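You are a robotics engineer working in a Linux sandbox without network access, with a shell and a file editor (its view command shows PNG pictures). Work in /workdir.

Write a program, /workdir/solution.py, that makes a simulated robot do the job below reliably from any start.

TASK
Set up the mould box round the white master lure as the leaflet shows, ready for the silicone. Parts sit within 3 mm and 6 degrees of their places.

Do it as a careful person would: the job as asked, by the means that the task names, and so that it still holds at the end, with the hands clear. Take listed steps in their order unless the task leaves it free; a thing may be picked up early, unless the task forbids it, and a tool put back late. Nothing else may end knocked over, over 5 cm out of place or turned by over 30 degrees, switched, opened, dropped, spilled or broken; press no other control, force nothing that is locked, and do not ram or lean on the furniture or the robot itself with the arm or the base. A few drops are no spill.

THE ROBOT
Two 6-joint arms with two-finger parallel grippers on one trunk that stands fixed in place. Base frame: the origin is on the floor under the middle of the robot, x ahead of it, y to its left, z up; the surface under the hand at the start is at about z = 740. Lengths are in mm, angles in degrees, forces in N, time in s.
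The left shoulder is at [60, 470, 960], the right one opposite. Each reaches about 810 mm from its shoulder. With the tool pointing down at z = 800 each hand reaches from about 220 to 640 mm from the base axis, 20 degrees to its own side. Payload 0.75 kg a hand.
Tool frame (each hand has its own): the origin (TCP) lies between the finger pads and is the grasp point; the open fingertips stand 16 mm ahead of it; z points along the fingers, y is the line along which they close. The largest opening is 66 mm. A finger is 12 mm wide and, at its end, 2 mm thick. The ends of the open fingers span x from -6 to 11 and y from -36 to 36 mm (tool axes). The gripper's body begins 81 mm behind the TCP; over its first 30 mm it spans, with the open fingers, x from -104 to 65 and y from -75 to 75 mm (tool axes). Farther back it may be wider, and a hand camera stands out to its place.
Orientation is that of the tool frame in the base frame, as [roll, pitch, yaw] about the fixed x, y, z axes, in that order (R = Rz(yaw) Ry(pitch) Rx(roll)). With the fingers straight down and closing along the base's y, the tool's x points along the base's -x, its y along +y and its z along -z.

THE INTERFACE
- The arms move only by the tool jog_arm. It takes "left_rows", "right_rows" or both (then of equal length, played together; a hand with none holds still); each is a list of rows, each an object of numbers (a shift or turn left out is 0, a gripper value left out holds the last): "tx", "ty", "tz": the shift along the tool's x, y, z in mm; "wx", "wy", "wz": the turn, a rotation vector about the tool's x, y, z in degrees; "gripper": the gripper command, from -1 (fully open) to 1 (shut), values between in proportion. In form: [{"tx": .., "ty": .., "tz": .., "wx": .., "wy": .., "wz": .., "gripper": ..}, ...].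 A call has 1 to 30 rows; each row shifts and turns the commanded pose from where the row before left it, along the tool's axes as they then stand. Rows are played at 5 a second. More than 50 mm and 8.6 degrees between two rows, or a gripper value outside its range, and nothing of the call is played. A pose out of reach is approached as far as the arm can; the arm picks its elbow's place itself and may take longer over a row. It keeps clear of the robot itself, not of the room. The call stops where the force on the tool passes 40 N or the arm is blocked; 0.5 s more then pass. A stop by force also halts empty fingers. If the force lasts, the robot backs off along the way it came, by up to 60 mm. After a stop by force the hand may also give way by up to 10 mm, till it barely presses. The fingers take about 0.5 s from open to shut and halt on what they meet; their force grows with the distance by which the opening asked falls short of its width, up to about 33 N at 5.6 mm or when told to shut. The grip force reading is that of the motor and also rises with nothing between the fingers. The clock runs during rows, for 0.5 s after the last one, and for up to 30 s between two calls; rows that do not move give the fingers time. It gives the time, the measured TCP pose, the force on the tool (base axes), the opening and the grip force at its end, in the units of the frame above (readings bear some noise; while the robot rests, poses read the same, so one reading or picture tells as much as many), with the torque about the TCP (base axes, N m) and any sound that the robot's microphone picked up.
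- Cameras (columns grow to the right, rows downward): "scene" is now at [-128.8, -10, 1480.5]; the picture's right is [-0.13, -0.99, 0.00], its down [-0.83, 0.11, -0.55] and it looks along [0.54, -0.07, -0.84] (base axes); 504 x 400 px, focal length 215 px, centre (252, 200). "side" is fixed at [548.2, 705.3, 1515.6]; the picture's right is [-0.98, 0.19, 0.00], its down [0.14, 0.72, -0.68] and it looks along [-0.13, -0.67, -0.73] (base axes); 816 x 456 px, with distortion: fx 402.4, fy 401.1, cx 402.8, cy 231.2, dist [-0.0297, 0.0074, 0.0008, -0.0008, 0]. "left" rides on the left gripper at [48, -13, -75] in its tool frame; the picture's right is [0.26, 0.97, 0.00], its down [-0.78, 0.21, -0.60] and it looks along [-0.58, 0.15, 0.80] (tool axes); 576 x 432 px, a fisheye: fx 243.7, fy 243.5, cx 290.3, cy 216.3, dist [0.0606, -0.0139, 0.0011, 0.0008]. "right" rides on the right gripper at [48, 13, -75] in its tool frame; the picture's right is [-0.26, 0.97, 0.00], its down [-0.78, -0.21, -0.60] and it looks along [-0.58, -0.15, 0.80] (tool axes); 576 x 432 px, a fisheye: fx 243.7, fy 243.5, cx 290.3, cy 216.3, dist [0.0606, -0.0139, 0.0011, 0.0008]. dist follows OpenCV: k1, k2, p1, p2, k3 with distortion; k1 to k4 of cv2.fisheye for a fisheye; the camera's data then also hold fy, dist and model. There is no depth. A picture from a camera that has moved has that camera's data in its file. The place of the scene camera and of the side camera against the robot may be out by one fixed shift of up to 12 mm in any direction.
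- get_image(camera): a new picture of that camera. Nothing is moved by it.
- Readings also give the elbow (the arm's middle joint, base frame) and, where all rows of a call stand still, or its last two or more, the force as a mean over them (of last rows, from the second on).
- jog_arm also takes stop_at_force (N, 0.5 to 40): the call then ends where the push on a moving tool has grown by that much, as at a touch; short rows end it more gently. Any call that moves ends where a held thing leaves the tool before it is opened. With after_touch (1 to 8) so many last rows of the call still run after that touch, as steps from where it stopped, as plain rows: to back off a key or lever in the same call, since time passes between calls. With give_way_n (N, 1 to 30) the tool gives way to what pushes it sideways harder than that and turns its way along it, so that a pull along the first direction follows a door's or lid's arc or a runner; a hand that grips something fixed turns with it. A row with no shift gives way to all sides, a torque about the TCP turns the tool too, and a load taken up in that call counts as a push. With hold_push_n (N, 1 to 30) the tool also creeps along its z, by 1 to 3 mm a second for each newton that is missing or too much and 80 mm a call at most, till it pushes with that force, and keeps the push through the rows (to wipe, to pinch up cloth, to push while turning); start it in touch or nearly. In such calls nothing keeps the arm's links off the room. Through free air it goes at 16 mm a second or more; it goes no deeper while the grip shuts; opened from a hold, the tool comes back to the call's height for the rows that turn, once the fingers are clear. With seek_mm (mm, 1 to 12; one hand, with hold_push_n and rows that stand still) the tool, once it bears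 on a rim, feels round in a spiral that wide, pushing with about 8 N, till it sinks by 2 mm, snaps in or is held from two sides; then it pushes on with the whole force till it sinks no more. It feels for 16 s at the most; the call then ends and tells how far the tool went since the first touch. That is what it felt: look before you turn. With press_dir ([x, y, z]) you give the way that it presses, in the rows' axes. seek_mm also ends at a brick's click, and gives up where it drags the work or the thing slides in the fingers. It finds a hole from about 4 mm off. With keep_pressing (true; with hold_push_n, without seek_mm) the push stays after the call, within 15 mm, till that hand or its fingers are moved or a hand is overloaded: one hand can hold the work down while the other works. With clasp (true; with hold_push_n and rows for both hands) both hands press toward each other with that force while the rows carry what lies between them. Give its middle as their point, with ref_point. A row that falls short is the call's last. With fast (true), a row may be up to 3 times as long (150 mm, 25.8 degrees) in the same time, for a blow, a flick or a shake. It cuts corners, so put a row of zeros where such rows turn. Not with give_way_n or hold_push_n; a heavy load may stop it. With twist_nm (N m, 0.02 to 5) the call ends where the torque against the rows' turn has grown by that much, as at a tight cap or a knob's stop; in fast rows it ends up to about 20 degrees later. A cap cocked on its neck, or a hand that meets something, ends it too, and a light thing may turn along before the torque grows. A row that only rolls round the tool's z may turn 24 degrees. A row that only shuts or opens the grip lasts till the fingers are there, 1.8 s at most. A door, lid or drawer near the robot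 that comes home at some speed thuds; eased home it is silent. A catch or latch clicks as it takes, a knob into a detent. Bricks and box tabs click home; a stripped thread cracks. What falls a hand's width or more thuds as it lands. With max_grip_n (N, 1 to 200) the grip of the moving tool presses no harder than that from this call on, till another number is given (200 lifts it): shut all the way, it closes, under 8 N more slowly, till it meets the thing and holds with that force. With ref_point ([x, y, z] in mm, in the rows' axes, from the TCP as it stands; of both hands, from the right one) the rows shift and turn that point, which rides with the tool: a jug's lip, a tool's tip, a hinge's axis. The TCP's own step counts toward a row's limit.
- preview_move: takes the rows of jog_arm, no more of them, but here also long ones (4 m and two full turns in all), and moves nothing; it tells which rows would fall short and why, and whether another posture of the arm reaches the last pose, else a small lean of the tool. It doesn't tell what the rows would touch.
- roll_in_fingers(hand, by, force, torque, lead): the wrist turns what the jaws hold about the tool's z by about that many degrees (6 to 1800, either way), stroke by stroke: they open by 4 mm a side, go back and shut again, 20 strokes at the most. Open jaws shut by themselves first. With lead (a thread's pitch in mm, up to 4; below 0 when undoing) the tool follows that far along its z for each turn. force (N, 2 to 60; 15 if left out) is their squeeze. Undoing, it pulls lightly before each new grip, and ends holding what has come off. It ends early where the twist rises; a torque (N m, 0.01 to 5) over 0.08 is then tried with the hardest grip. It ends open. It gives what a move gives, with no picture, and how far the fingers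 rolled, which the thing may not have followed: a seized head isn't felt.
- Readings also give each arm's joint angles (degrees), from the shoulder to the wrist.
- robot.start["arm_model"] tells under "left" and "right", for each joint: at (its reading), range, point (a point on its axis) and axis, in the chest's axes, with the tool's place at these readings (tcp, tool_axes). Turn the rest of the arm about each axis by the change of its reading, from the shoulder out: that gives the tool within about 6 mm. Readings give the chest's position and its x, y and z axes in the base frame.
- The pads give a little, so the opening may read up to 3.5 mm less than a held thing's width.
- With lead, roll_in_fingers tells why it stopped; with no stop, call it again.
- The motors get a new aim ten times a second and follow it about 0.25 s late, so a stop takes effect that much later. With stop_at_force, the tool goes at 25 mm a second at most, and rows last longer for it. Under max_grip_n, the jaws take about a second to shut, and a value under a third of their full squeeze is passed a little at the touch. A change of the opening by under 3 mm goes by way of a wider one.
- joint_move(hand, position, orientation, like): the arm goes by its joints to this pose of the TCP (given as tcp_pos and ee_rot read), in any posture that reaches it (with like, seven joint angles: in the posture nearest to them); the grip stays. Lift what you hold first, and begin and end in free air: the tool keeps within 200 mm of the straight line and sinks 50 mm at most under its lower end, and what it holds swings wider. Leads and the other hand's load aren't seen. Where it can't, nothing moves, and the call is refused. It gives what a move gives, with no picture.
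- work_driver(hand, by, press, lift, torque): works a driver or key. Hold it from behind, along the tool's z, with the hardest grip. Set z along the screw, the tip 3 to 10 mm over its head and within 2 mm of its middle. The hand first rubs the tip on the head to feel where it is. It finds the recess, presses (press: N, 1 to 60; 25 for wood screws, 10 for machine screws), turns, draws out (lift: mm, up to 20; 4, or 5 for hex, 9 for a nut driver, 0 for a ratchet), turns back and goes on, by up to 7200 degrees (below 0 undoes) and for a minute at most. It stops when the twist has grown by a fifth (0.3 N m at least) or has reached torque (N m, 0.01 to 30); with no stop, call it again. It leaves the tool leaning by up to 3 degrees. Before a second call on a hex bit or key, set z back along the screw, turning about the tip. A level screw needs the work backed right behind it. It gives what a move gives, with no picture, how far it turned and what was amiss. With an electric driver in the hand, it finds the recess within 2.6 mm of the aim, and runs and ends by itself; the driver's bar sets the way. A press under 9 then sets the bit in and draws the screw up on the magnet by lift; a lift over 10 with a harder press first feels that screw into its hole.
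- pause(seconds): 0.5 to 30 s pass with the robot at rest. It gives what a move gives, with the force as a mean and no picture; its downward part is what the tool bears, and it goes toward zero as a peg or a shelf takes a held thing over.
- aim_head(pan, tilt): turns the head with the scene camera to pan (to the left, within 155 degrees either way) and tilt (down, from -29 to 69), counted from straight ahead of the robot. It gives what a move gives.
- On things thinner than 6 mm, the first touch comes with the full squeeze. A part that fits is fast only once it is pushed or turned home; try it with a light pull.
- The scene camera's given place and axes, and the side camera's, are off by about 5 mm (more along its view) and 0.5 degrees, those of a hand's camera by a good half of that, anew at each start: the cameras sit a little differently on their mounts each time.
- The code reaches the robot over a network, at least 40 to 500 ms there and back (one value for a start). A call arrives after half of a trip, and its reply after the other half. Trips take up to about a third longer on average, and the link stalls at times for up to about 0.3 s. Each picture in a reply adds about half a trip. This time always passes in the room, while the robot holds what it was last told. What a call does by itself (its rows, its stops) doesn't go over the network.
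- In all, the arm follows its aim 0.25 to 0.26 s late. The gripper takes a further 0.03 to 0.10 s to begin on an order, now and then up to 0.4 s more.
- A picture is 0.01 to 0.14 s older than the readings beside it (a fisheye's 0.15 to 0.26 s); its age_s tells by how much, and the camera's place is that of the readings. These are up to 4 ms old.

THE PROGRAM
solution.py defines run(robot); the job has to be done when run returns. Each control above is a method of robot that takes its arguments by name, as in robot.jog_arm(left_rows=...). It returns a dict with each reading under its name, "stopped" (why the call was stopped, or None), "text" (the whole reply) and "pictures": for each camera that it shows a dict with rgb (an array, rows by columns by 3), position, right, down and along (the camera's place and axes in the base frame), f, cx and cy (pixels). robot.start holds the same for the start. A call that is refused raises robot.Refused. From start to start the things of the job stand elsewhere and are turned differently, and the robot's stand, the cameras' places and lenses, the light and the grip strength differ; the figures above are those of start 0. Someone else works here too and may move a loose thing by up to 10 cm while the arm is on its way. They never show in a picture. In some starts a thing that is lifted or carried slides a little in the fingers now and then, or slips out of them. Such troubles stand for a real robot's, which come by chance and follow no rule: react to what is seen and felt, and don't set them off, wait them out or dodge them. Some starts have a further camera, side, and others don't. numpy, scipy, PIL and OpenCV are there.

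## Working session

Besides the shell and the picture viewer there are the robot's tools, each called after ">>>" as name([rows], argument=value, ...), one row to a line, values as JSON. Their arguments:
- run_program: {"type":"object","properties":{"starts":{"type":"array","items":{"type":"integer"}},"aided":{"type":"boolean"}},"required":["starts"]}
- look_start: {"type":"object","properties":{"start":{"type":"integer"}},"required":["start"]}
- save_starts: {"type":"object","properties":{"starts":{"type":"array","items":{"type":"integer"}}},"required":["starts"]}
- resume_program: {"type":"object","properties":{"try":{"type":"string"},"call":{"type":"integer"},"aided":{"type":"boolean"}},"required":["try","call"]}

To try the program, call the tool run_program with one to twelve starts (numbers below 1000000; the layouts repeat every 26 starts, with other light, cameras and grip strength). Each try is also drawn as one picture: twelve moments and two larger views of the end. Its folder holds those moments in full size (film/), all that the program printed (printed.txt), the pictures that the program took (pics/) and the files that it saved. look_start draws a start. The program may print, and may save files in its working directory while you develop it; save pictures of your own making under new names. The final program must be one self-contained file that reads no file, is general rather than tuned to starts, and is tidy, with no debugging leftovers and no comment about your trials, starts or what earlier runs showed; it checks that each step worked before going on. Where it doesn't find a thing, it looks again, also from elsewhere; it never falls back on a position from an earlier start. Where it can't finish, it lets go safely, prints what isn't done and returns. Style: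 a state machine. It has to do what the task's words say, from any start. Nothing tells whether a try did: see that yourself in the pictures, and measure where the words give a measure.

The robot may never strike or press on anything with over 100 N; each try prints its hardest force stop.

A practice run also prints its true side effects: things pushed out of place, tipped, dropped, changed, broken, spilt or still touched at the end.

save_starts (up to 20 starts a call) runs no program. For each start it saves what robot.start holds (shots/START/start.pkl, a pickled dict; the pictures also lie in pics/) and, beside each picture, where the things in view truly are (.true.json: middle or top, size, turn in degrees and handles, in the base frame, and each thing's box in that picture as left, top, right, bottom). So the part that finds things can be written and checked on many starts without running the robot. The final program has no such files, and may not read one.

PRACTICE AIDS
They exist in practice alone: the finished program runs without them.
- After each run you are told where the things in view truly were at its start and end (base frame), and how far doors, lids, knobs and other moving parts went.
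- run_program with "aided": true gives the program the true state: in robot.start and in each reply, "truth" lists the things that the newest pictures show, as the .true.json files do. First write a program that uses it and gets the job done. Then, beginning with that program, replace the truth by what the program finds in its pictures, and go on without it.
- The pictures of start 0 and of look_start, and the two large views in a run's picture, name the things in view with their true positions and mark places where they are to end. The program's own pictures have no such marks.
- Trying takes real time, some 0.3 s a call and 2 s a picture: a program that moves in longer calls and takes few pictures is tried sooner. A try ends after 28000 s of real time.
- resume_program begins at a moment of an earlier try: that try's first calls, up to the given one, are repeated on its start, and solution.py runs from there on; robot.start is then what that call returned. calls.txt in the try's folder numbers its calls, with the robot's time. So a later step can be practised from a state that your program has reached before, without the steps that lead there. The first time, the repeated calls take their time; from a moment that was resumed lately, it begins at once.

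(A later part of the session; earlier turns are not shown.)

```bash
cd /workdir; for r in 023_start110 023_start121 022_start43; do echo == $r; awk '/CHOOSE wedge/{f=1} /CHOOSE peg/{f=0} f' runs/$r/log.txt | cut -c1-210 | head -48; done
```

```text
== 023_start110
 296.1 c133 CHOOSE wedge [374.1 -36.7 749.7] -> [83.9  0.0] r tilt-0 o33[2 0 0] SPOT [295.2  38.4 749.5]  cpu 90
 303.7 c135 APPROACH GRASP p42 0.77/117 [375.0 -35.7 749.0] [372.0, -37.0, 750.0]
 315.2 c144 GRASP p44 hold [ 0.4 -0.2 -0.2 -0.1  0.8 -0.2] 0.73/104 0.83,0.81, o15.2 F 33.4
 318.8 c145 CARRY SET_DOWN r tilt1 o27[2 0 0] [295.2  38.4 749.5] 
 318.8 c146     look p45 hold [ 0.4 -0.2 -0.3 -0.3  1.1 -0.3] 0.72/105 0.75,0.87, o15.2
 326.6 c151 SET_DOWN CHECK p45
 326.6 c152 CHECK wedge CHOOSE p46 0.17/77 TRUE [-1.0 -1.6  0.9] t0
 326.6 c152 CHOOSE wedge [294.8  38.8 749.4] -> [83.9  0.0] l tilt-25 o44[0 0 0]   cpu 94
 340.5 c156 APPROACH GRASP p47 0.19/84 [294.2  38.6 749.1] [292.0, 37.0, 750.0]
 352.2 c164 GRASP p49 hold [ 1.2  0.4  0.4 -0.1  0.5  0.2] 0.59/89 0.58,0.68, o27.0 F 33.2
 360.5 c167   obs p50 [-0.7  5.0 43.3  1.5  7.0  0.4] 0.95/388 hold [ 3.3  0.2 -4.7 -0.2 -6.5  0.1] 0.43/89 0.54,0.77,0.77,0.78,0.38,0.67, SLID o27.0 TRUE [-0.7  5.4 39.5] t2
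 363.6 c169   obs p51 [-0.9  0.9 18.2  0.4  0.6  0.1] 0.96/371 hold [ 3.2  0.2 -5.0 -0.2 -7.1  0.1] 0.75/77 0.74,0.75, o27.0 TRUE [-0.7  1.4 14.5] t6
 369.9 c172     hover [-1.1 -1.1  6.1 -0.1  0.1 -0.2]
 371.1 c173     sink  [-1.1 -1.3  6.1 -0.2  0.1 -0.1] F [-12.4, 10.2, 8.1]
 371.1 c174   obs p52 [-1.1 -0.4  5.8 -0.0  0.1 -0.0] 0.96/380 hold [ 3.2  0.2 -5.0 -0.2 -7.1  0.0] 0.75/77 0.72,0.76, o27.0 TRUE [-0.7 -0.6  2.5] t6
 377.5 c177     hover [ 0.5 -0.2 10.1 -0.1 -0.2 -0.1]
 378.7 c178     sink  [ 1.2 -1.2  9.9 -0.4 -0.4  0.0] F [-7.2, 7.8, 9.3]
 378.7 c179   obs p53 [ 1.2 -1.1  9.6 -0.1 -0.5  0.1] 0.95/386 hold [ 3.2  0.2 -5.0 -0.2 -7.0  0.0] 0.76/77 0.71,0.72, o27.0 TRUE [ 2.3 -0.6  5.5] t7
 385.1 c182     hover [-1.4 -0.9  9.1 -0.0  0.2  0.2]
 386.2 c183     sink  [-1.5 -1.1  6.1  0.0  0.2  0.1] F [-11.0, 10.5, 9.1]
 386.2 c184   obs p54 [-1.3 -0.9  5.8  0.2  0.2  0.1] 0.95/385 hold [ 3.2  0.2 -5.0 -0.1 -7.0 -0.0] 0.73/78 0.69,0.60, o27.0 TRUE [-0.7 -0.6  2.5] t6
 390.8 c186     hover [ 0.6 -0.2 10.1 -0.1 -0.1 -0.3]
 392.0 c187     sink  [ 1.9 -1.4 10.0 -0.6 -0.5  0.3] F [-10.2, 13.5, 7.0]
 392.0 c188   obs p55 [ 1.9 -1.3  9.6 -0.4 -0.5  0.3] 0.95/377 hold [ 3.2  0.2 -5.0 -0.1 -7.0 -0.0] 0.75/77 0.79,0.71, o27.0 TRUE [ 2.3 -1.6  5.5] t7
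 398.5 c191     hover [ 2.0  1.4 10.7 -0.0  0.1 -0.0]
 399.6 c192     sink  [ 2.9  0.1 10.6 -0.1 -0.7  0.1] F [-2.2, 2.7, 7.7]
 399.6 c193   obs p56 [ 3.0  0.6 10.5  0.1 -0.7  0.2] 0.95/379 hold [ 3.2  0.2 -5.1 -0.1 -7.0 -0.1] 0.75/77 0.72,0.77, o27.0 TRUE [3.3 0.4 6.5] t7
 402.4 c194     hover [-0.2 -0.8 10.5 -0.1 -0.2  0.3]
 403.5 c195     sink  [ 0.4 -1.2 10.0 -0.1 -0.4  0.1] F [-10.1, 11.8, 9.1]
 403.5 c196   obs p57 [ 0.6 -1.0  9.6  0.1 -0.4  0.1] 0.95/383 hold [ 3.2  0.2 -5.1 -0.1 -6.9 -0.1] 0.76/76 0.73,0.73, o26.8 TRUE [ 1.3 -0.6  5.5] t7
 410.0 c199     hover [ 0.2 -1.4 10.0 -0.2 -0.2  0.1]
 411.1 c200     sink  [ 0.5 -1.8  9.9 -0.2 -0.3  0.1] F [-8.4, 10.3, 10.8]
 411.1 c201   obs p58 [ 0.3 -1.5  9.5 -0.0 -0.2  0.1] 0.95/380 hold [ 3.2  0.1 -5.0 -0.1 -7.0 -0.2] 0.76/77 0.73,0.65, o26.8 TRUE [ 1.3 -1.6  5.5] t6
 417.4 c204     hover [ 0.6 -0.5 10.0 -0.1  0.1  0.2]
 418.5 c205     sink  [ 1.3 -2.0 10.0 -0.5 -0.4  0.3] F [-0.9, 0.5, 10.4]
 418.5 c206   obs p59 [ 1.5 -1.4  9.6 -0.3 -0.4  0.3] 0.95/380 hold [ 3.2  0.1 -5.0 -0.1 -7.0 -0.2] 0.76/77 0.73,0.65, o26.8 TRUE [ 2.3 -1.6  5.5] t7
 425.5 c209     hover [ 2.6  1.0 10.7 -0.2 -0.1  0.2]
 426.5 c210     sink  [ 2.9 -0.9 10.1 -0.6 -0.5  0.1] F [-0.5, -0.9, 8.0]
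 426.5 c211   obs p60 [ 2.9 -0.7  9.7 -0.4 -0.4  0.2] 0.96/380 hold [ 3.2  0.1 -5.0 -0.1 -7.0 -0.3] 0.75/78 0.72,0.73, o26.8 TRUE [ 3.3 -0.6  5.5] t7
 429.4 c212     hover [-0.4 -0.2  9.8  0.0  0.0  0.2]
 430.4 c213     sink  [ 0.6 -1.5  9.3 -0.3 -0.5  0.1] F [-0.3, -2.8, 9.6]
 430.4 c214   obs p61 [ 0.9 -1.1  9.5 -0.1 -0.6  0.1] 0.93/389 hold [ 3.2  0.1 -5.0 -0.1 -7.0 -0.3] 0.75/78 0.72,0.52, o26.8 TRUE [ 1.3 -0.6  5.5] t7
 437.0 c217     hover [ 1.3 -0.4  9.6 -0.1 -0.4  0.1]
 438.0 c218     sink  [ 1.6 -0.8  9.1 -0.4 -0.4  0.2] F [-2.0, 0.5, 11.4]
 438.0 c219   obs p62 [ 1.6 -0.6  9.2 -0.4 -0.5  0.2] 0.95/384 hold [ 3.3 -0.0 -5.1 -0.1 -6.8 -0.4] 0.75/84 0.73,0.62, o26.8 TRUE [ 2.3 -0.6  5.5] t7
 444.5 c222     hover [ 1.0  1.3 10.9 -0.2 -0.0  0.1]
 445.9 c223     sink  [ 1.1 -1.4  9.6 -0.8 -0.1  0.3] F [-11.9, 14.6, 10.8]
 445.9 c224   obs p63 [ 1.1 -1.0  9.0 -0.7  0.0  0.4] 0.94/384 hold [ 3.3  0.0 -5.0 -0.2 -6.9 -0.5] 0.75/84 0.79,0.72, o26.8 TRUE [ 2.3 -1.6  5.5] t6
== 023_start121
 258.1 c125 CHOOSE wedge [571.5 137.9 749.6] -> [83.9  0.0] l tilt10 o44[0 0 0]   cpu 94
 268.9 c129 APPROACH GRASP p40 0.74/74 [571.0 137.6 749.0] [571.0, 134.0, 750.0]
 278.6 c137    ! jog_arm stopped in row 4 (left hand): the held thing left the tool; the commanded pose is now the measured one left joints allow a turn about the tool's z of: [120.0, -220.0] / stopped in row 4
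 278.6 c137 GRASP SETBACK the hand was stopped p41
 282.8 c140 RECOVER CHOOSE p41
 304.4 c147 INSPECT CHOOSE p43
 337.8 c157 SEARCH CHOOSE p46
 337.8 c157 CHOOSE wedge [599.9 136.4 746.4] -> [83.9  0.0] l tilt15 o23[2 0 0]   cpu 111
 363.4 c160 APPROACH GRASP p47 0.71/89 [600.4 136.1 746.8] [597.0, 132.0, 750.0]
 373.4 c169 GRASP p49 hold [-0.2  0.3  4.0  0.5  1.2  1.2] 0.72/97 0.75,0.74, o15.6 F 21.0
 377.2 c171   obs p50 [-1.6  1.8 46.1 -0.1  0.5  0.1] 0.89/401 hold [0.2 0.3 3.5 0.2 1.5 1.0] 0.70/98 0.74,0.74, o15.6 TRUE [-4.3  2.6 47.5] t2
 379.3 c173   obs p51 [-1.4  1.9 15.2 -0.1 -0.5  0.7] 0.89/381 hold [0.3 0.7 2.8 0.1 0.9 0.3] 0.58/98 0.75,0.76, o15.6 TRUE [-3.3  1.6 17.5] t2
 381.7 c174     hover [-0.1 -0.4  9.7 -0.2 -0.3 -0.1]
 382.8 c175     sink  [-0.1 -0.3  4.6 -0.2  0.2  0.4] F [-6.4, 8.7, 4.9]
 382.8 c176   obs p52 [ 0.0 -0.5  3.9 -0.0  0.4 -0.1] 0.88/361 hold [0.1 0.8 3.3 0.1 1.1 0.7] 0.62/81 0.71,0.68, o15.6 TRUE [-2.3 -0.4  6.5] t2
 388.7 c179     hover [ 1.0 -0.6 10.1 -0.2 -0.2 -0.3]
 390.6 c181     sink  [ 0.9  0.6  3.2  0.1 -0.1 -0.1] F [-3.2, 5.8, 8.9]
 390.6 c182   obs p53 [ 1.3 -0.5  3.2 -0.1 -0.6  0.5] 0.90/357 hold [-0.7  0.0  3.8 -0.2  0.6  0.1] 0.51/77 0.62,0.74,0.75,0.71,0.66,0.46, o15.6 TRUE [-2.3  1.6  5.5] t3
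 395.2 c184     hover [ 0.6 -0.4  9.7 -0.0  0.0 -0.1]
 397.2 c186     sink  [ 0.2  0.0  3.0 -0.1 -0.0 -0.2] F [-4.5, 6.8, 6.3]
 397.2 c187   obs p54 [ 0.5  0.4  3.1 -0.4  0.2 -0.2] 0.88/354 hold [-0.7  0.7  3.7  0.2  0.6  0.0] 0.47/78 0.54,0.71,0.70,0.72,0.71,0.43, o15.6 TRUE [-3.3  1.6  5.5] t4
 403.7 c190     hover [ 2.4 -0.9 11.1 -0.1  0.1  0.0]
 405.6 c192     sink  [ 1.5 -1.1  3.0 -0.1 -0.2 -0.0] F [-2.9, 1.8, 8.6]
 405.6 c193   obs p55 [ 1.3 -1.7  2.8  0.5 -0.2 -0.7] 0.89/359 hold [-1.0 -0.1  4.0 -0.2  0.8  0.7] 0.58/74 0.56,0.78, o15.6 TRUE [-2.3  0.6  4.5] t5
 409.8 c196   judge wedge False 0.54/91 [ 4.1 -2.6  1.3  1.0  1.4 -0.0] [4.7 1.7] 0.85/460 TRUE [-0.3 -0.4  2.5] t14
 414.4 c199   judge wedge False 0.60/113 [ 3.6 -2.5  0.8  0.6  1.0 -0.6] [4.4 1.1] 0.86/500 TRUE [-0.3 -0.4  2.5] t14
 414.4 c199 CHECK SETBACK the wedge does not sit in its place p57
 416.7 c201 RECOVER CHOOSE p57
 430.6 c206 INSPECT CHOOSE p59
 430.6 c206 CHOOSE wedge [368.0  34.3 780.5] -> [83.9  0.0] l tilt-1 o33[2 0 0]   cpu 120
 444.2 c210 APPROACH CHOOSE p60 0.51/23 [362.4  35.3 789.1] [363.0, 33.0, 782.0]
 444.2 c210 CHOOSE wedge [362.4  35.3 789.1] -> [83.9  0.0] l tilt-13 o33[2 0 0]   cpu 124
 451.4 c213 APPROACH GRASP p61 0.40/19 [363.4  35.1 789.4] [363.0, 33.0, 782.0]
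 462.0 c220 GRASP SETBACK the wedge was not gripped p62
 465.9 c223 RECOVER CHOOSE p62
 479.4 c228 INSPECT CHOOSE p64
 504.4 c237 SEARCH CHOOSE p67
 504.4 c237 CHOOSE wedge [361.8  37.8 785.0] -> [83.9  0.0] l tilt15 o33[2 0 0]   cpu 136
 520.5 c240 APPROACH CHOOSE p68 0.24/21 [355.2  41.1 772.4] [360.0, 35.0, 783.0]
 520.5 c240 CHOOSE SETBACK no way was found to move the wedge p68
 530.1 c242 RECOVER CHOOSE p68
 546.8 c248 INSPECT CHOOSE p70
 566.4 c255 SEARCH CHOOSE p73
 566.4 c255 CHOOSE SETBACK no way was found to move the wedge p73
 588.5 c257 RECOVER CHOOSE p73
 607.3 c263 INSPECT CHOOSE p75
 634.9 c272 SEARCH CHOOSE p78
 634.9 c272 CHOOSE wedge [362.0  37.4 786.0] -> [83.9  0.0] l tilt-11 o44[0 0 0]   cpu 178
== 022_start43
 253.4 c117 CHOOSE wedge [571.3 136.9 749.6] -> [83.9  0.0] l tilt10 o44[0 0 0]   cpu 74
 264.4 c121 APPROACH GRASP p38 0.43/90 [571.3 137.1 748.3] [571.0, 134.0, 750.0]
 277.7 c130 GRASP p40 hold [-2.7  0.5  3.9  0.8 -0.7 -0.7] 0.71/81 0.94,0.93, SLID o26.7 F 31.9
 281.8 c132   obs p41 [-1.8 -0.5 47.1 -0.2 -0.1  0.2] 0.86/500 hold [-2.7  0.5  4.1  0.8 -0.5 -0.6] 0.86/80 0.84,0.84, o26.7 TRUE [-0.6  3.6 52.5] t3
 283.8 c134   obs p42 [ 1.5  1.0 15.9  0.6 -0.8 -0.1] 0.78/500 hold [-2.2  0.6  3.7  0.6  0.4 -0.6] 0.84/81 0.88,0.85, o26.7 TRUE [ 2.4  4.6 20.5] t3
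 290.4 c137     hover [ 0.0 -0.9  8.5 -0.0 -0.1  0.1]
 292.6 c139     sink  [ 0.3 -1.4  1.8 -0.2 -0.0 -0.1] F [1.5, -0.8, 10.9]
 292.6 c140   obs p43 [ 0.4 -1.4  1.6 -0.8  0.7 -0.1] 0.79/500 hold [-2.7  0.5  4.1  0.9 -0.5 -0.6] 0.91/54 0.91,0.93, o26.7 TRUE [1.4 2.6 6.5] t4
 297.6 c143   judge wedge False 0.55/92 [-1.8 -4.1  1.3  0.3 -0.0  0.7] [4.6 1.4] 0.81/500 TRUE [-0.6 -3.4  2.5] t36
 303.3 c146   judge wedge False 0.62/94 [-1.4  5.0 -0.3  0.2  1.5  0.4] [5.4 0.1] 0.92/481 TRUE [-0.6 -3.4  2.5] t36
 303.3 c146 CHECK SETBACK the wedge does not sit in its place p45
 306.1 c148 RECOVER CHOOSE p45
 316.7 c152 INSPECT CHOOSE p47
 316.7 c152 CHOOSE wedge [362.3  41.1 779.4] -> [83.9  0.0] l tilt-2 o33[2 0 0]   cpu 80
 322.1 c154 APPROACH GRASP p48 0.11/27 [360.3  39.9 779.3] [363.0, 30.0, 782.0]
 333.2 c161 GRASP SETBACK the wedge was not gripped p49
 337.7 c164 RECOVER CHOOSE p49
 357.3 c171 INSPECT CHOOSE p51
 376.0 c178 SEARCH CHOOSE p54
 376.0 c178 CHOOSE SETBACK no way was found to move the wedge p54
 387.7 c180 RECOVER CHOOSE p54
 400.8 c185 INSPECT CHOOSE p56
 431.4 c194 SEARCH CHOOSE p59
 431.4 c194 CHOOSE wedge [362.6  36.3 785.5] -> [83.9  0.0] l tilt-48 o44[0 0 0] SPOT [600.1 437.3 749.5]  cpu 104
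 454.1 c198 APPROACH GRASP p60 0.00/0 [366.1  37.7 785.6] [363.0, 31.0, 782.0]
 470.2 c205 GRASP SETBACK the wedge was not gripped p61
 474.7 c208 RECOVER CHOOSE p61
 497.5 c215 INSPECT CHOOSE p63
 531.1 c225 SEARCH CHOOSE p66
 531.1 c225 CHOOSE SETBACK no way was found to move the wedge p66
 544.7 c227 RECOVER CHOOSE p66
 553.4 c231 INSPECT CHOOSE p68
 576.2 c239 SEARCH CHOOSE p71
 576.2 c239 CHOOSE wedge [364.3  33.6 783.4] -> [83.9  0.0] l tilt1 o44[0 0 0]   cpu 132
 597.6 c243 APPROACH GRASP p72 0.00/0 [364.1  34.8 785.7] [363.0, 30.0, 781.0]
 609.1 c251 GRASP p74 hold [-0.0 -0.1  1.2  1.1 64.9 -0.8] 0.41/87 0.41,0.41,0.61,0.39,0.85,0.48, SLID o26.7 F 31.7
 621.8 c253 CARRY SET_DOWN l tilt65 o38[ 0 -1  0] [495.5 213.3 758.5] 
 621.8 c254     look p75 hold [-0.2  0.0  1.1  1.8 65.3 -1.1] 0.88/45 0.88,0.95, o26.7
 629.4 c259 SET_DOWN CHECK p75
 629.4 c260 CHECK wedge CHOOSE p76 0.78/87 TRUE [-0.0 -1.5  0.4] t0
 629.4 c260 CHOOSE wedge [498.2 216.1 758.8] -> [83.9  0.0] l tilt0 o33[2 0 0]   cpu 141
 636.8 c263 APPROACH GRASP p77 0.70/105 [498.0 215.8 758.1] [498.0, 212.0, 759.0]
 647.2 c272 GRASP p79 hold [-0.8  0.4  0.7  0.1 -0.0  0.5] 0.75/91 0.75,0.75, o16.2 F 32.7
 654.4 c274   obs p80 [ 0.4 -2.5 42.4 -0.3 -0.1  1.0] 0.95/259 hold [-0.7 -0.1  0.6  0.2  0.3 -0.3] 0.53/95 0.55,0.63,0.67,0.63,0.61,0.47, o16.2 TRUE [ 1.4 -2.4 44.5] t1
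 657.2 c276   obs p81 [ 2.5  0.3 17.1 -0.1 -0.2  0.0] 0.98/210 hold [-0.8 -0.0  0.3  0.1  0.5 -0.4] 0.60/95 0.66,0.69, o16.2 TRUE [ 3.4  0.6 18.5] t1
 663.6 c279     hover [ 0.6  1.3  9.7 -0.0 -0.2 -0.0]
 664.9 c280     sink  [ 1.2 -0.5  4.5  0.0  0.0  0.0] F [-5.8, 9.1, 3.2]
 664.9 c281   obs p82 [ 1.6 -0.7  4.5  0.1  0.2 -1.0] 0.97/194 hold [-0.8  0.4  0.3 -0.1  0.3  0.5] 0.62/73 0.75,0.66, o16.2 TRUE [ 2.4 -0.4  6.5] t1
```

```bash
cd /workdir; cat parts/60_planner.py
```

```text
# ---------------------------------------------------------------- planning

CRUISE = 835.
EXTRA_LEG = 5.
TAKING, LEAVING = (16, 10, 6), (10, 7, 4.5)


class Stop(collections.namedtuple('Stop', 'arm pose grip askew width opening')):
    """A part's pose with the grip on it and the step by which the open fingers are askew to that."""

    @property
    def tool(self):
        return self.pose @ self.grip @ at_tip(self.askew)


def drawn_back(arm, tools):
    """The two poses by which a hand leaves a meeting with the other: back along its fingers, then off to its own side."""
    back = tools @ shift(0, 0, -RISE)
    return back, shift(0, -80 * HANDS[arm.hand], 0) @ back


def awkwardness(arm, tools, slack=0.):
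    q, room = arm.joints_for(tools), from_robot(tools)
    allowed = np.all([room > 3] + [np.abs(q - refused).max(-1) > 10 for refused in arm.refused], 0)
    return np.where(allowed, strain(q, slack) + 3 * ramp(-room, -20, -3), np.inf)


def posture_costs(arm, kind, tools, widths, floor):
    """What speaks against each tool pose, apart from the things round it."""
    low = np.array([(x, s * y, z, r) for s in (1, -1) for x, y, z, r in (
        (-1.2, 2, 16, 0), (9, 2, 16, 0), (17.5, 30, -51, 10), (-27, 9, -57, 0))] + [(50, 0, -88, 18), (-88, 0, -108, 18)])
    above = (tools[..., 2, :3] @ low[:, :3].T + tools[..., 2, 3:] - low[:, 3]).min(-1) - np.abs(tools[..., 2, 1]) * widths / 2 - floor
    lean = np.degrees(np.arccos(np.clip(-tools[..., 2, 2], -1, 1)))
    lifted = [shift(0, 0, kind.rise) @ tools @ at_tip(np.r_[0, 0, 0, 0, -pitch, 0]) for pitch in {0, kind.pitch}]
    awkward = np.max([awkwardness(arm, tools)] + [awkwardness(arm, over, 5) for over in lifted], 0)
    return np.where(above > -.6, awkward + (lean / 40) ** 2, np.inf)


def grazing_costs(arm, tools):
    """A camera that looks along the table tells badly how far off the seat is."""
    return 8 * ramp(tools[..., 2, :3] @ unit(TIP - arm.mount[:3, 3]), -.65, -.25)


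def elbow_room(obstacles, arm, tool, width, margins):
    """The best opening with which to come down to, or go up from, a grip, and the cost of its tightness."""
    way = [shift(0, 0, z) @ tool for z in (0, 6, 14, 28, RISE)]
    body = obstacles.from_body(arm.hand, way[::2])
    if body < 3:
        return width, np.inf
    closed, options = obstacles.from_fingers(way[:1], width), []
    for margin in margins:
        opening = min(FULLY_OPEN, width + margin)
        room = min(closed, obstacles.from_fingers(way, opening))
        options.append(((max(4 - room, 0) / 2.2) ** 2 + (margins[0] - margin) / 8 if room > -.7 else np.inf, opening))
        if room >= min(4, closed):
            break
    cost, opening = min(options)
    return opening, cost + (max(14 - body, 0) / 7) ** 2


class Station:
    """Poses at which a part may be taken or left, with the cost of each arm, symmetry and grip there."""

    def __init__(self, kind, poses, arms, obstacles, margins, held=None, skews=None, drop=0):
        self.kind, self.poses, self.arms, self.obstacles, self.margins = kind, np.array(poses), arms, obstacles, margins
        self.lift = shift(0, 0, drop + kind.drop * (margins is LEAVING))
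        self.grips, self.widths, self.grip_costs = (
            (kind.grips, kind.widths, kind.grip_costs) if held is None else (held.grip[None], np.array([held.width]), 0))
        self.skews = np.zeros((len(poses), 3)) if skews is None else np.array(skews)
        holds = kind.symmetries[:, None] @ self.grips @ shift(TIP)
        self.costs = np.zeros((len(arms), len(poses), *holds.shape[:2]), np.float32)
        for some in (slice(first, first + 40) for first in range(0, len(poses), 40)):
            floors = (self.poses[some, 2, :3] @ kind.cloud.T + self.poses[some, 2, 3:]).min(1)[:, None, None]
            tips = self.lift @ self.poses[some, None, None] @ holds
            tips[..., :3, :3] = np.array([rot(w) for w in self.skews[some]])[:, None, None] @ tips[..., :3, :3]
            for a, arm in enumerate(arms):
                self.costs[a, some] = (posture_costs(arm, kind, tips @ shift(-TIP), self.widths, floors)
                                       + grazing_costs(arm, tips) * (margins is LEAVING))
        self.costs += (norm(self.skews, axis=1) / 7 + 3 * self.skews.any(1))[:, None, None]
        self.best, self.stops = self.costs.min(2), {}

    def stop(self, a, k, g):
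        """The stop for these choices; None if it had yet to be checked for room, which may have changed its cost."""
        s = self.costs[a, k, :, g].argmin()
        if (a, k, s, g) in self.stops:
            return self.stops[a, k, s, g]
        T, skew = self.poses[k] @ self.kind.symmetries[s], np.radians(norm(self.skews[k]))
        width = self.widths[g] / np.cos(skew) + 10 * np.tan(skew)
        stop = Stop(self.arms[a], T, self.grips[g], np.r_[0, 0, 0, self.skews[k] @ (T @ self.grips[g])[:3, :3]], self.widths[g], None)
        opening, cost = elbow_room(self.obstacles, stop.arm, self.lift @ stop.tool, width, self.margins)
        self.stops[a, k, s, g] = stop._replace(opening=opening)
        self.costs[a, k, s, g] += cost if opening > width + 3 else np.inf
        self.best[a, k, g] = self.costs[a, k, :, g].min()
        return None

    def cheapest(self):
        while self.best.size and np.isfinite(self.best.min()):
            found = self.stop(*np.unravel_index((self.best + self.grip_costs).argmin(), self.best.shape))
            if found:
                return found
        return None

    def options(self, arm):
        """The cost and the best stop for each grip that the arm can use here."""
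        a, found = self.arms.index(arm), []
        for g, grip_cost in enumerate(self.grip_costs):
            stop = None
            while not stop and np.isfinite(self.best[a, :, g].min()):
                stop = self.stop(a, self.best[a, :, g].argmin(), g)
            found += [(self.best[a, :, g].min() + grip_cost, stop)] * bool(stop)
        return found


def taking_station(scene, arms, part, but=()):
    kind, lying = part.kind, abs(part.pose[2, 2]) < .5
    skews = [Z * skew for skew in kind.skews if lying or kind.name != 'post' or abs(skew) < 20]
    length = part.pose[:3, np.ptp(kind.cloud, axis=0).argmax()]
    skews += [length * roll for roll in kind.rolls[1:] if abs(length[2]) < .7]
    station = Station(kind, [part.pose] * len(skews), arms, Obstacles(scene.things([part, *but])), TAKING, skews=skews)
    station.grip_costs = kind.grip_costs + sum(1.5 * kind.grips_like(grip) for grip in scene.failed_grips[kind][1:])
    return station


def free_spots(scene, part, attitudes=None, count=1200):
    """Poses on bare, level ground; unless told otherwise the part stands upright, rests as it does now, or lies if it is a peg on its head."""
    kind, ground, found = part.kind, Obstacles(scene.things([part])), []
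    now = kind.levelled(part.pose[:3, :3])
    for R in attitudes or [np.eye(3)] + [now] * int(now[2, 2] < .5) + [ry(90)] * int(now[2, 2] < -.5 and kind.name == 'peg'):
        cloud = kind.cloud @ R.T
        foot = np.vstack([cloud[:, :2] + 14 * unit(cloud[:, :2]), cloud[::3, :2], cloud[::3, :2] / 2, (0, 0)])
        xy = np.r_[RNG.uniform((260, -200), (600, 200), (3 * count, 2)), RNG.uniform((260, -520), (660, 460), (2 * count, 2))]
        spots = np.array([pose(rz(RNG.uniform(0, 360)), (x, y, 0)) for x, y in RNG.permutation(xy)])
        points = (foot @ spots[:, :2, :2].transpose(0, 2, 1) + spots[:, None, :2, 3]).reshape(-1, 2)
        floors = ground.floor(points).reshape(len(spots), -1)
        level = (np.ptp(floors, axis=1) < .5) & np.isin(floors[:, 0].round(), (TABLE, BOARD))
        for other in (other for other in scene.parts if other is not part):
            at = np.einsum('nij,ni->nj', spots[:, :2, :2], other.pose[:2, 3] - spots[:, :2, 3])
            level &= (np.abs(at) > np.abs(cloud[:, :2]).max(0) + 24).any(1)
        spots[:, 2, 3] = floors[:, 0] - cloud[:, 2].min()
        found += list(spots[level][:max(150, 2 * count * 105 // (len(kind.symmetries) * len(kind.grips)))] @ pose(R))
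    return found


def cheapest_chain(start, seat, spots=None):
    """The cost and the stops of the best way to the seat, by up to two spots where the part is set down between."""
    grip_costs = start.grip_costs
    while True:
        held, rested = [start.best.min(1) + grip_costs], []
        for _ in range(2 if spots and len(spots.poses) else 0):
            rested.append((held[-1][:, None] + spots.best).min((0, 2)) + EXTRA_LEG)
            held.append((rested[-1][:, None] + spots.best).min(1) + grip_costs)
        totals = np.array(held) + seat.best.min(1)
        if not np.isfinite(totals.min()):
            return np.inf, []
        legs, a, g = np.unravel_index(totals.argmin(), totals.shape)
        chain = [(seat, a, seat.best[a, :, g].argmin(), g)]
        for leg in reversed(range(legs)):
            k = (rested[leg] + spots.best[a, :, g]).argmin()
            chain.append((spots, a, k, g))
            a, g = np.unravel_index((held[leg] + spots.best[:, k]).argmin(), held[leg].shape)
            chain.append((spots, a, k, g))
        chain.append((start, a, start.best[a, :, g].argmin(), g))
        stops = [station.stop(a, k, g) for station, a, k, g in reversed(chain)]
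        if all(stops):
            return totals.min(), stops


def pairing_costs(kind, gives, takes):
    """The cost of each grip of one hand with each symmetry and grip of the other; infinite where the hands would meet."""
    def balls(stops, symmetries):
        sets = [(stop.grip, hand_balls(stop.width + 12)) for _, stop in stops]
        return np.array([[apply(S @ grip, b[:, :3]) for grip, b in sets] for S in symmetries], np.float32)

    radii, theirs = hand_balls(0)[:, 3], balls(takes, kind.symmetries)
    room = np.array([(cdist(theirs.reshape(-1, 3), own) - radii).min(1).reshape(theirs.shape[:3]) - radii
                     for own in balls(gives, [np.eye(4)])[0]]).min(3)
    costs = np.array([cost for cost, _ in gives])[:, None, None] + [cost for cost, _ in takes]
    return np.where(room > 3, costs + 2 * ramp(-room, -20, -3), np.inf)


def passing_room(grips):
    """How far each hand's body stays from the other hand while it comes or goes along its fingers."""
    return min(Obstacles([(HAND_BODY, grips[other]), *finger_poses(grips[other], 20)]).from_body(
        arm.hand, [grips[arm] @ shift(0, 0, -back) for back in (RISE / 3, RISE * 2 / 3, RISE)]) for arm, other in itertools.permutations(grips))


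def meeting_poses(grips, count=300):
    """Poses in the air for a part with the left and the right hand on it, each wrist toward its own side."""
    left, right = (apply(grip, (0, 0, -WRIST_TO_TCP)) for grip in grips)
    across = unit(left - right)
    up = unit(np.cross(np.cross(across, left + right), across))
    R = Rotation.from_rotvec(RNG.normal(size=(count, 3)) * (20, 25, 25), degrees=True).as_matrix()
    poses = np.tile(np.eye(4), (count, 1, 1))
    poses[:, :3, :3] = R @ np.array([np.cross(across, up), across, up])
    poses[:, :3, 3] = RNG.uniform((330, -100, 860), (500, 100, 980), (count, 3))
    return poses


def plan_hand_over(scene, part, gives, taker, seat):
    """How the part is best passed to the other hand: the cost, the giver's choice, and both hands' stops in the air."""
    kind, giver = part.kind, gives[0][1].arm
    takes = seat.options(taker)
    if not takes and seat.options(giver):
        relays = [(cost, Stop(taker, None, grip, None, width, None)) for cost, grip, width in zip(kind.grip_costs, kind.grips, kind.widths)]
        takes = [(cost + EXTRA_LEG, stop) for cost, (_, stop) in zip(pairing_costs(kind, relays, seat.options(giver)).min((1, 2)), relays)]
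    best, obstacles = (np.inf, None, None, None), Obstacles(scene.things([part]))
    costs = pairing_costs(kind, gives, takes) if takes else np.zeros(0)
    for flat in np.argsort(costs, axis=None)[:1500]:
        i, s, j = np.unravel_index(flat, costs.shape)
        if not costs[i, s, j] < best[0] - 1:
            break
        give, take, S = gives[i][1], takes[j][1], kind.symmetries[s]
        grips = {giver: give.grip, taker: S @ take.grip}
        if passing_room(grips) < 6:
            continue
        poses = meeting_poses([grips[arm] for arm in seat.arms])
        awkward = sum(awkwardness(arm, tools) / 3 for arm, grip in grips.items() for tools in (poses @ grip, *drawn_back(arm, poses @ grip)))
        awkward[(poses[:, 2, :3] @ kind.cloud.T).min(1) + poses[:, 2, 3] < CRUISE] = np.inf
        T, cost = poses[awkward.argmin()], costs[i, s, j] + awkward.min()
        if cost < best[0] and min(obstacles.from_body(arm.hand, [T @ grip]) for arm, grip in grips.items()) > 20:
            best = cost, give, *(Stop(arm, at, stop.grip, np.zeros(6), stop.width, min(FULLY_OPEN, stop.width + 14))
                                 for arm, at, stop in ((giver, T, give), (taker, T @ S, take)))
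    return best


Errand = collections.namedtuple('Errand', 'part place take spot passed')


def plan_detour(scene, arms, part, place, start, seat, limit):
    """A way for a part that no hand takes straight to its seat at less than the limit: by the table or from hand to hand."""
    if not part.kind.wall:
        spots = Station(part.kind, free_spots(scene, part), arms, start.obstacles, TAKING[:2])
        stops = cheapest_chain(start, seat, spots)[1]
        if stops:
            return Errand(part, place, stops[0], stops[1].pose if len(stops) > 2 else None, False)
    ways = [plan_hand_over(scene, part, start.options(giver), taker, seat) for giver, taker in (arms, arms[::-1]) if start.options(giver)]
    cost, take, _, _ = min(ways, key=lambda way: way[0], default=(np.inf,) * 4)
    return Errand(part, place, take, None, True) if cost + EXTRA_LEG < limit else None


def plan(scene, arms, parts, places):
    """Shares out the parts among the places; gives the errand to do first."""
    starts = [taking_station(scene, arms, part) for part in parts]
    around = Obstacles(scene.things(parts if len(parts) == 1 else ()))
    seats = [Station(place.kind, scene.seats(place), arms, around, LEAVING) for place in places]
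    chains = [[cheapest_chain(start, seat) for seat in seats] for start in starts]
    costs = np.array([[min(cost, 2 * EXTRA_LEG + 4) for cost, _ in row] for row in chains])
    for i, j in sorted(zip(*linear_sum_assignment(costs)), key=lambda pair: -costs[pair]):
        cost, stops = chains[i][j]
        errand = cost > EXTRA_LEG + 1 and plan_detour(scene, arms, parts[i], places[j], starts[i], seats[j], cost)
        if errand or stops:
            return errand or Errand(parts[i], places[j], stops[0], None, False)
    return None


def plan_clearing(scene, arms, part):
    """A loose neighbour that keeps the hands from a part, with the errand that takes it well out of the way."""
    loose = sorted((other for other in scene.parts if not other.place), key=lambda other: norm(other.pose[:3, 3] - part.pose[:3, 3]))
    for other in loose[1:4] * (not taking_station(scene, arms, part).cheapest()):
        if taking_station(scene, arms, part, [other]).cheapest():
            busy = np.array([thing.pose[:3, 3] for thing in scene.parts])
            spots = sorted(free_spots(scene, other), key=lambda T: -norm(busy - T[:3, 3], axis=1).min())
            start = taking_station(scene, arms, other)
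            stops = cheapest_chain(start, Station(other.kind, spots[:len(spots) // 3], arms, start.obstacles, TAKING[:2]))[1]
            if stops:
                return Errand(other, None, stops[0], stops[1].pose, False)
    return None


def carried_points(arm):
    tips = [TIP + (x, y, 0) for x in (-5, 5) for y in (-35, 35)]
    return np.vstack([tips, apply(arm.hold, arm.part.kind.cloud)]) if arm.part else np.array(tips)


def raised(arm, q, height):
    """The posture straight above q in which all that the hand carries is at least so high."""
    T = arm.tool_at(q)
    lift = height - apply(T, carried_points(arm))[:, 2].min()
    if lift < 3:
        return q
    q = arm.joints_for(shift(0, 0, lift) @ T)
    stretch = max(24 - q[2], 0)
    return np.clip(q + stretch * np.array([0, -.5, 1, 0, -.5, 0]), (-170, -90, 0, -170, 14, -172), (170, 90, 160, 170, 112, 172))


def way_room(obstacles, arm, postures):
    """The least distance from anything that the hand keeps on its way through the postures."""
    tools = [arm.tool_at(a + (b - a) * share) for a, b in zip(postures, postures[1:])
             for share in np.linspace(0, 1, 2 + int(np.abs(b - a).max() / 2.5))]
    carried = obstacles.distance(np.vstack([apply(T, carried_points(arm)) for T in tools])).min()
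    return min(carried, obstacles.from_fingers(tools, arm.opening), obstacles.from_body(arm.hand, tools), from_robot(np.array(tools)).min() + 18)


def route(things, arm, goal):
    """Joint waypoints that lead over all the things to the goal."""
    obstacles, ways = Obstacles(things), []
    ends = min(way_room(obstacles, arm, [q, q]) for q in (arm.joints, goal))
    far = norm(arm.tool_at(goal)[:3, 3] - arm.tool[:3, 3]) > 40 or np.abs(goal - arm.joints).max() > 12
    for detour, height in itertools.product((0, .5, 1), (0, CRUISE, CRUISE + 40, CRUISE + 90)[int(far):]):
        first, last = raised(arm, arm.joints, height), raised(arm, goal, height)
        middle = raised(arm, (first + last) / 2 * (1 - detour) + detour * np.r_[(first + last)[0] / 2, arm.home[1:3], (first + last)[3:] / 2], height)
        way = [first, *[middle] * (detour > 0), last, last, goal]
        room = way_room(obstacles, arm, [arm.joints] + way)
        crossing = way_room(obstacles, arm, way[:-1])
        if room > min(8, ends - 1.5) and crossing > (18 if far else min(8, ends - 1.5)):
            return way
        ways.append((min(room + 8, crossing), way))
    room, way = max(ways, key=lambda option: option[0])
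    if room < 4:
        raise Setback('there is no clear way for the arm')
    return way


def viewpoint(scene, arms, points, distances, but=(), eye=None, count=3000):
    """The arm and tool pose that show the most of the points, from the nearest or else from the given eye."""
    options = []
    for arm in arms:
        leans = Rotation.from_rotvec(RNG.normal(size=(count, 3)) * (20, 20, 0), degrees=True)
        tools = np.tile(np.eye(4), (count, 1, 1))
        tools[:, :3, :3] = (leans * Rotation.from_rotvec(RNG.uniform(-180, 180, (count, 1)) * Z, degrees=True)).as_matrix() @ DOWN
        ahead = np.c_[np.full(count, 30), np.zeros(count), RNG.uniform(*distances, count) - 75]
        aimed = RNG.choice(points, count) - np.einsum('nij,nj->ni', tools[:, :3, :3], ahead)
        tools[:, :3, 3] = aimed if eye is None else eye - tools[:, :3, :3] @ arm.mount[:3, 3]
        costs = awkwardness(arm, tools)
        options += [(arm, tools[i], costs[i]) for i in np.flatnonzero(costs < 2)[:120]]

    def gain(option, blockers=()):
        arm, tool, cost = option
        view = arm.imagine(tool)
        near = np.minimum(1.2 * distances[0] / norm(points - view.eye, axis=1), 1) ** 2
        return (view.sees(points, blockers, 2) * near).sum() / (1 + .15 * cost)

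    obstacles = Obstacles(scene.things())
    clear = (o for o in sorted(options, key=gain, reverse=True)
             if min(obstacles.from_fingers([o[1]], FULLY_OPEN), obstacles.from_body(o[0].hand, [o[1]])) > 20)
    best = max(itertools.islice(clear, 12), key=lambda o: gain(o, scene.things(but)), default=None)
    return best and best[:2]
```

```bash
cd /workdir; cat parts/55_calibration.py; sed -n 262,284p parts/70_job.py; grep -n "border" parts/*.py tmp/lib.py tmp/ev.py
```

```text
# ---------------------------------------------------------------- calibration

def calibrate_mount(arm, views):
    """Finds where the camera sits on the hand from the open fingers, first in a faint blend that keeps only their outer edges."""
    blend, *fixed = [copy.copy(view) for view in views[:1] + views]
    blend.tone = np.mean([view.tone for view in views], 0) / 4
    for view in (blend, *fixed):
        view.arm, view.pose = None, arm.told_mount
    fingers, spread = finger_outline(blend.opening), spread_about(np.eye(4), arm.told_mount, (2.5, 2.5, 4, .15, .15, .2))
    match = refine(fingers, locate(fingers, np.eye(4), [blend], spread, tries=12).pose, fixed, spread, anchor=np.eye(4))
    if match.score > .6:
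        arm.mount = inv(match.pose) @ arm.told_mount


class Calibration:
    """Adjusts the arms' errors and the places of flat landmarks together, to fit all sightings of them."""

    ARM_PRIOR = np.repeat([3, 3, 1.5, .3, .5], 3)
    LANDMARK_PRIOR = np.array([25, 25, 8.])
    NOISE = np.diag([.4, .4, .4, .1, .1, .1]) ** 2

    def __init__(self, arms, landmarks):
        self.arms, self.landmarks, self.sightings = list(arms), dict(landmarks), []
        self.prior = np.r_[np.tile(self.ARM_PRIOR, 2), np.tile(self.LANDMARK_PRIOR, len(landmarks))]
        self.values, self.covariance, self.support = np.zeros(len(self.prior)), np.diag(self.prior ** 2), 0.
        self.adopt()

    def adopt(self):
        for i, arm in enumerate(self.arms):
            arm.errors = self.values[15 * i:15 * i + 15]

    def columns(self, name):
        first = 30 + 3 * list(self.landmarks).index(name)
        return slice(first, first + 3)

    def pose_of(self, name):
        x, y, yaw = self.values[self.columns(name)]
        return nudge(self.landmarks[name], np.array([x, y, 0, 0, 0, yaw]))

    def slopes(self, arm, joints, name):
        """How the landmark seems to step aside, in its own axes, with each of the unknowns."""
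        T, J, first = self.pose_of(name), np.zeros((6, len(self.values))), 15 * self.arms.index(arm)
        J[:, first:first + 6] = tool_jacobian(arm.hand, joints + arm.errors[:6], T[:3, 3])
        J[:, first + 6:first + 12] = np.eye(6)
        J[:3, first + 9:first + 12] = np.radians(np.cross(np.eye(3), T[:3, 3] - shoulder(arm.hand))).T
        J[:3, first + 12:first + 15] = arm.tool_at(joints)[:3, :3]
        J[:, self.columns(name)] = -np.eye(6)[:, [0, 1, 5]]
        return np.kron(np.eye(2), T[:3, :3].T) @ J

    def spread(self, view, name):
        J = self.slopes(view.arm, view.joints, name)
        return np.linalg.cholesky(J @ self.covariance @ J.T + 4 * self.NOISE)

    def add(self, view, name, match):
        doubt = 2 * np.linalg.inv(match.information + 1e-4 * np.eye(6)) + self.NOISE
        self.sightings.append((view.arm, view.joints, name, inv(view.tool) @ match.pose, np.linalg.inv(doubt)))
        for _ in range(3):
            self.adjust()

    def adjust(self):
        H, slope = np.diag(self.prior ** -2), self.values / self.prior ** 2
        for arm, joints, name, seen, weight in self.sightings:
            miss, J = gap(self.pose_of(name), arm.tool_at(joints) @ seen), self.slopes(arm, joints, name)
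            weight = weight / np.sqrt(1 + miss @ weight @ miss / 12)
            H, slope = H + J.T @ weight @ J, slope + J.T @ weight @ miss
        self.covariance = np.linalg.inv(H)
        self.values = self.values - self.covariance @ slope
        self.adopt()

    def sight(self, view, name):
        """Looks for a landmark in a view and learns from it if it is plainly there."""
        walls = [(KINDS[kind].shape, self.pose_of('walls board') @ T) for kind, T in RACK]
        match = locate(LANDMARKS[name], self.pose_of(name), [view.arm.place_view(view)], self.spread(view, name), walls, tries=2)
        match = slid_lengthwise(PLATE, match, [view], walls) if name == 'plate' else match
        plain = match.count > 80 and match.score > .55
        if plain:
            self.add(view, name, match)
            self.support += match.count * (match.score - .5)
        return plain

    def take_in(self, views):
        """Learns from the views, beginning with those that show the most of a landmark from the nearest."""
        def share(pair):
            view, name = pair
            T = self.pose_of(name)
            seen = Edges(view.arm.place_view(view), LANDMARKS[name], T, most=2000).count / len(LANDMARKS[name].creases)
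            return seen / norm(view.eye - T[:3, 3]) * (2 if name == 'plate' else 1) * (seen > .2)

        pairs = sorted(filter(share, itertools.product(views, LANDMARKS)), key=share, reverse=True)
        for _ in range(2):
            pairs = [pair for pair in pairs if not self.sight(*pair)]
        return self


        for level in (level for level in levels if level < start):
            clear = self.place.outward(self.scene.pose_of('plate')) * 1.2 * (kind.wall and 0 < level < 20)
            self.slide(self.tool_for(shift(clear) @ T, level), free=False)
            if kind.wall and level > 0:
                self.check_hold(self.arm.look())
            if -self.offset(T)[2] > level + 2.3 + kind.wall:
                break

    def feed_in(self, seat):
        """Leads a wall's near corner down beside its post and into the groove, then its far corner; tells whether both went in."""
        kind, arm = self.part.kind, self.arm
        half, _, low = np.abs(kind.cloud).max(0)
        corner = shift(-half, 0, 5 - low)
        if -self.offset(seat)[2] < kind.rims[0] + 3:
            self.slide(self.tool_for(seat, kind.rims[0] + 8))
        for x, z, share, end in FEED:
            T = seat @ corner @ pose(ry(-kind.pitch * share), (x, 0, kind.rims[0] + z)) @ inv(corner)
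            for _ in range(3):
                self.slide(T @ inv(arm.hold), free=end < 0 or z > 0)
                _, aside, above = apply(inv(T) @ arm.tool @ arm.hold, (end * half, 0, 0))
                if not end or abs(aside) < .9 and above < 2.5:
                    break
            if end and above > 3.2:
parts/20_shapes.py:105:        """Points and directions of the edges seen from the eye, and which of them border the background."""
parts/20_shapes.py:119:        border = np.r_[front[seen].min(1) < 0, np.ones(grazed.sum(), bool)]
parts/20_shapes.py:121:        return points[clear], along[clear], border[clear]
parts/30_vision.py:72:    return cv2.remap(image, pixels[..., 0], pixels[..., 1], cv2.INTER_LINEAR, borderMode=cv2.BORDER_REPLICATE)
parts/30_vision.py:79:        points, along, border = shape.outline(apply(inv(T), view.eye))
parts/30_vision.py:83:        self.view, self.points, self.border, self.count = view, points, border[keep], len(keep)
parts/57_finder.py:75:            fit = cv2.filter2D(stain, -1, inside / inside.sum() - .5 * around / around.sum(), borderType=cv2.BORDER_CONSTANT) * allowed
```

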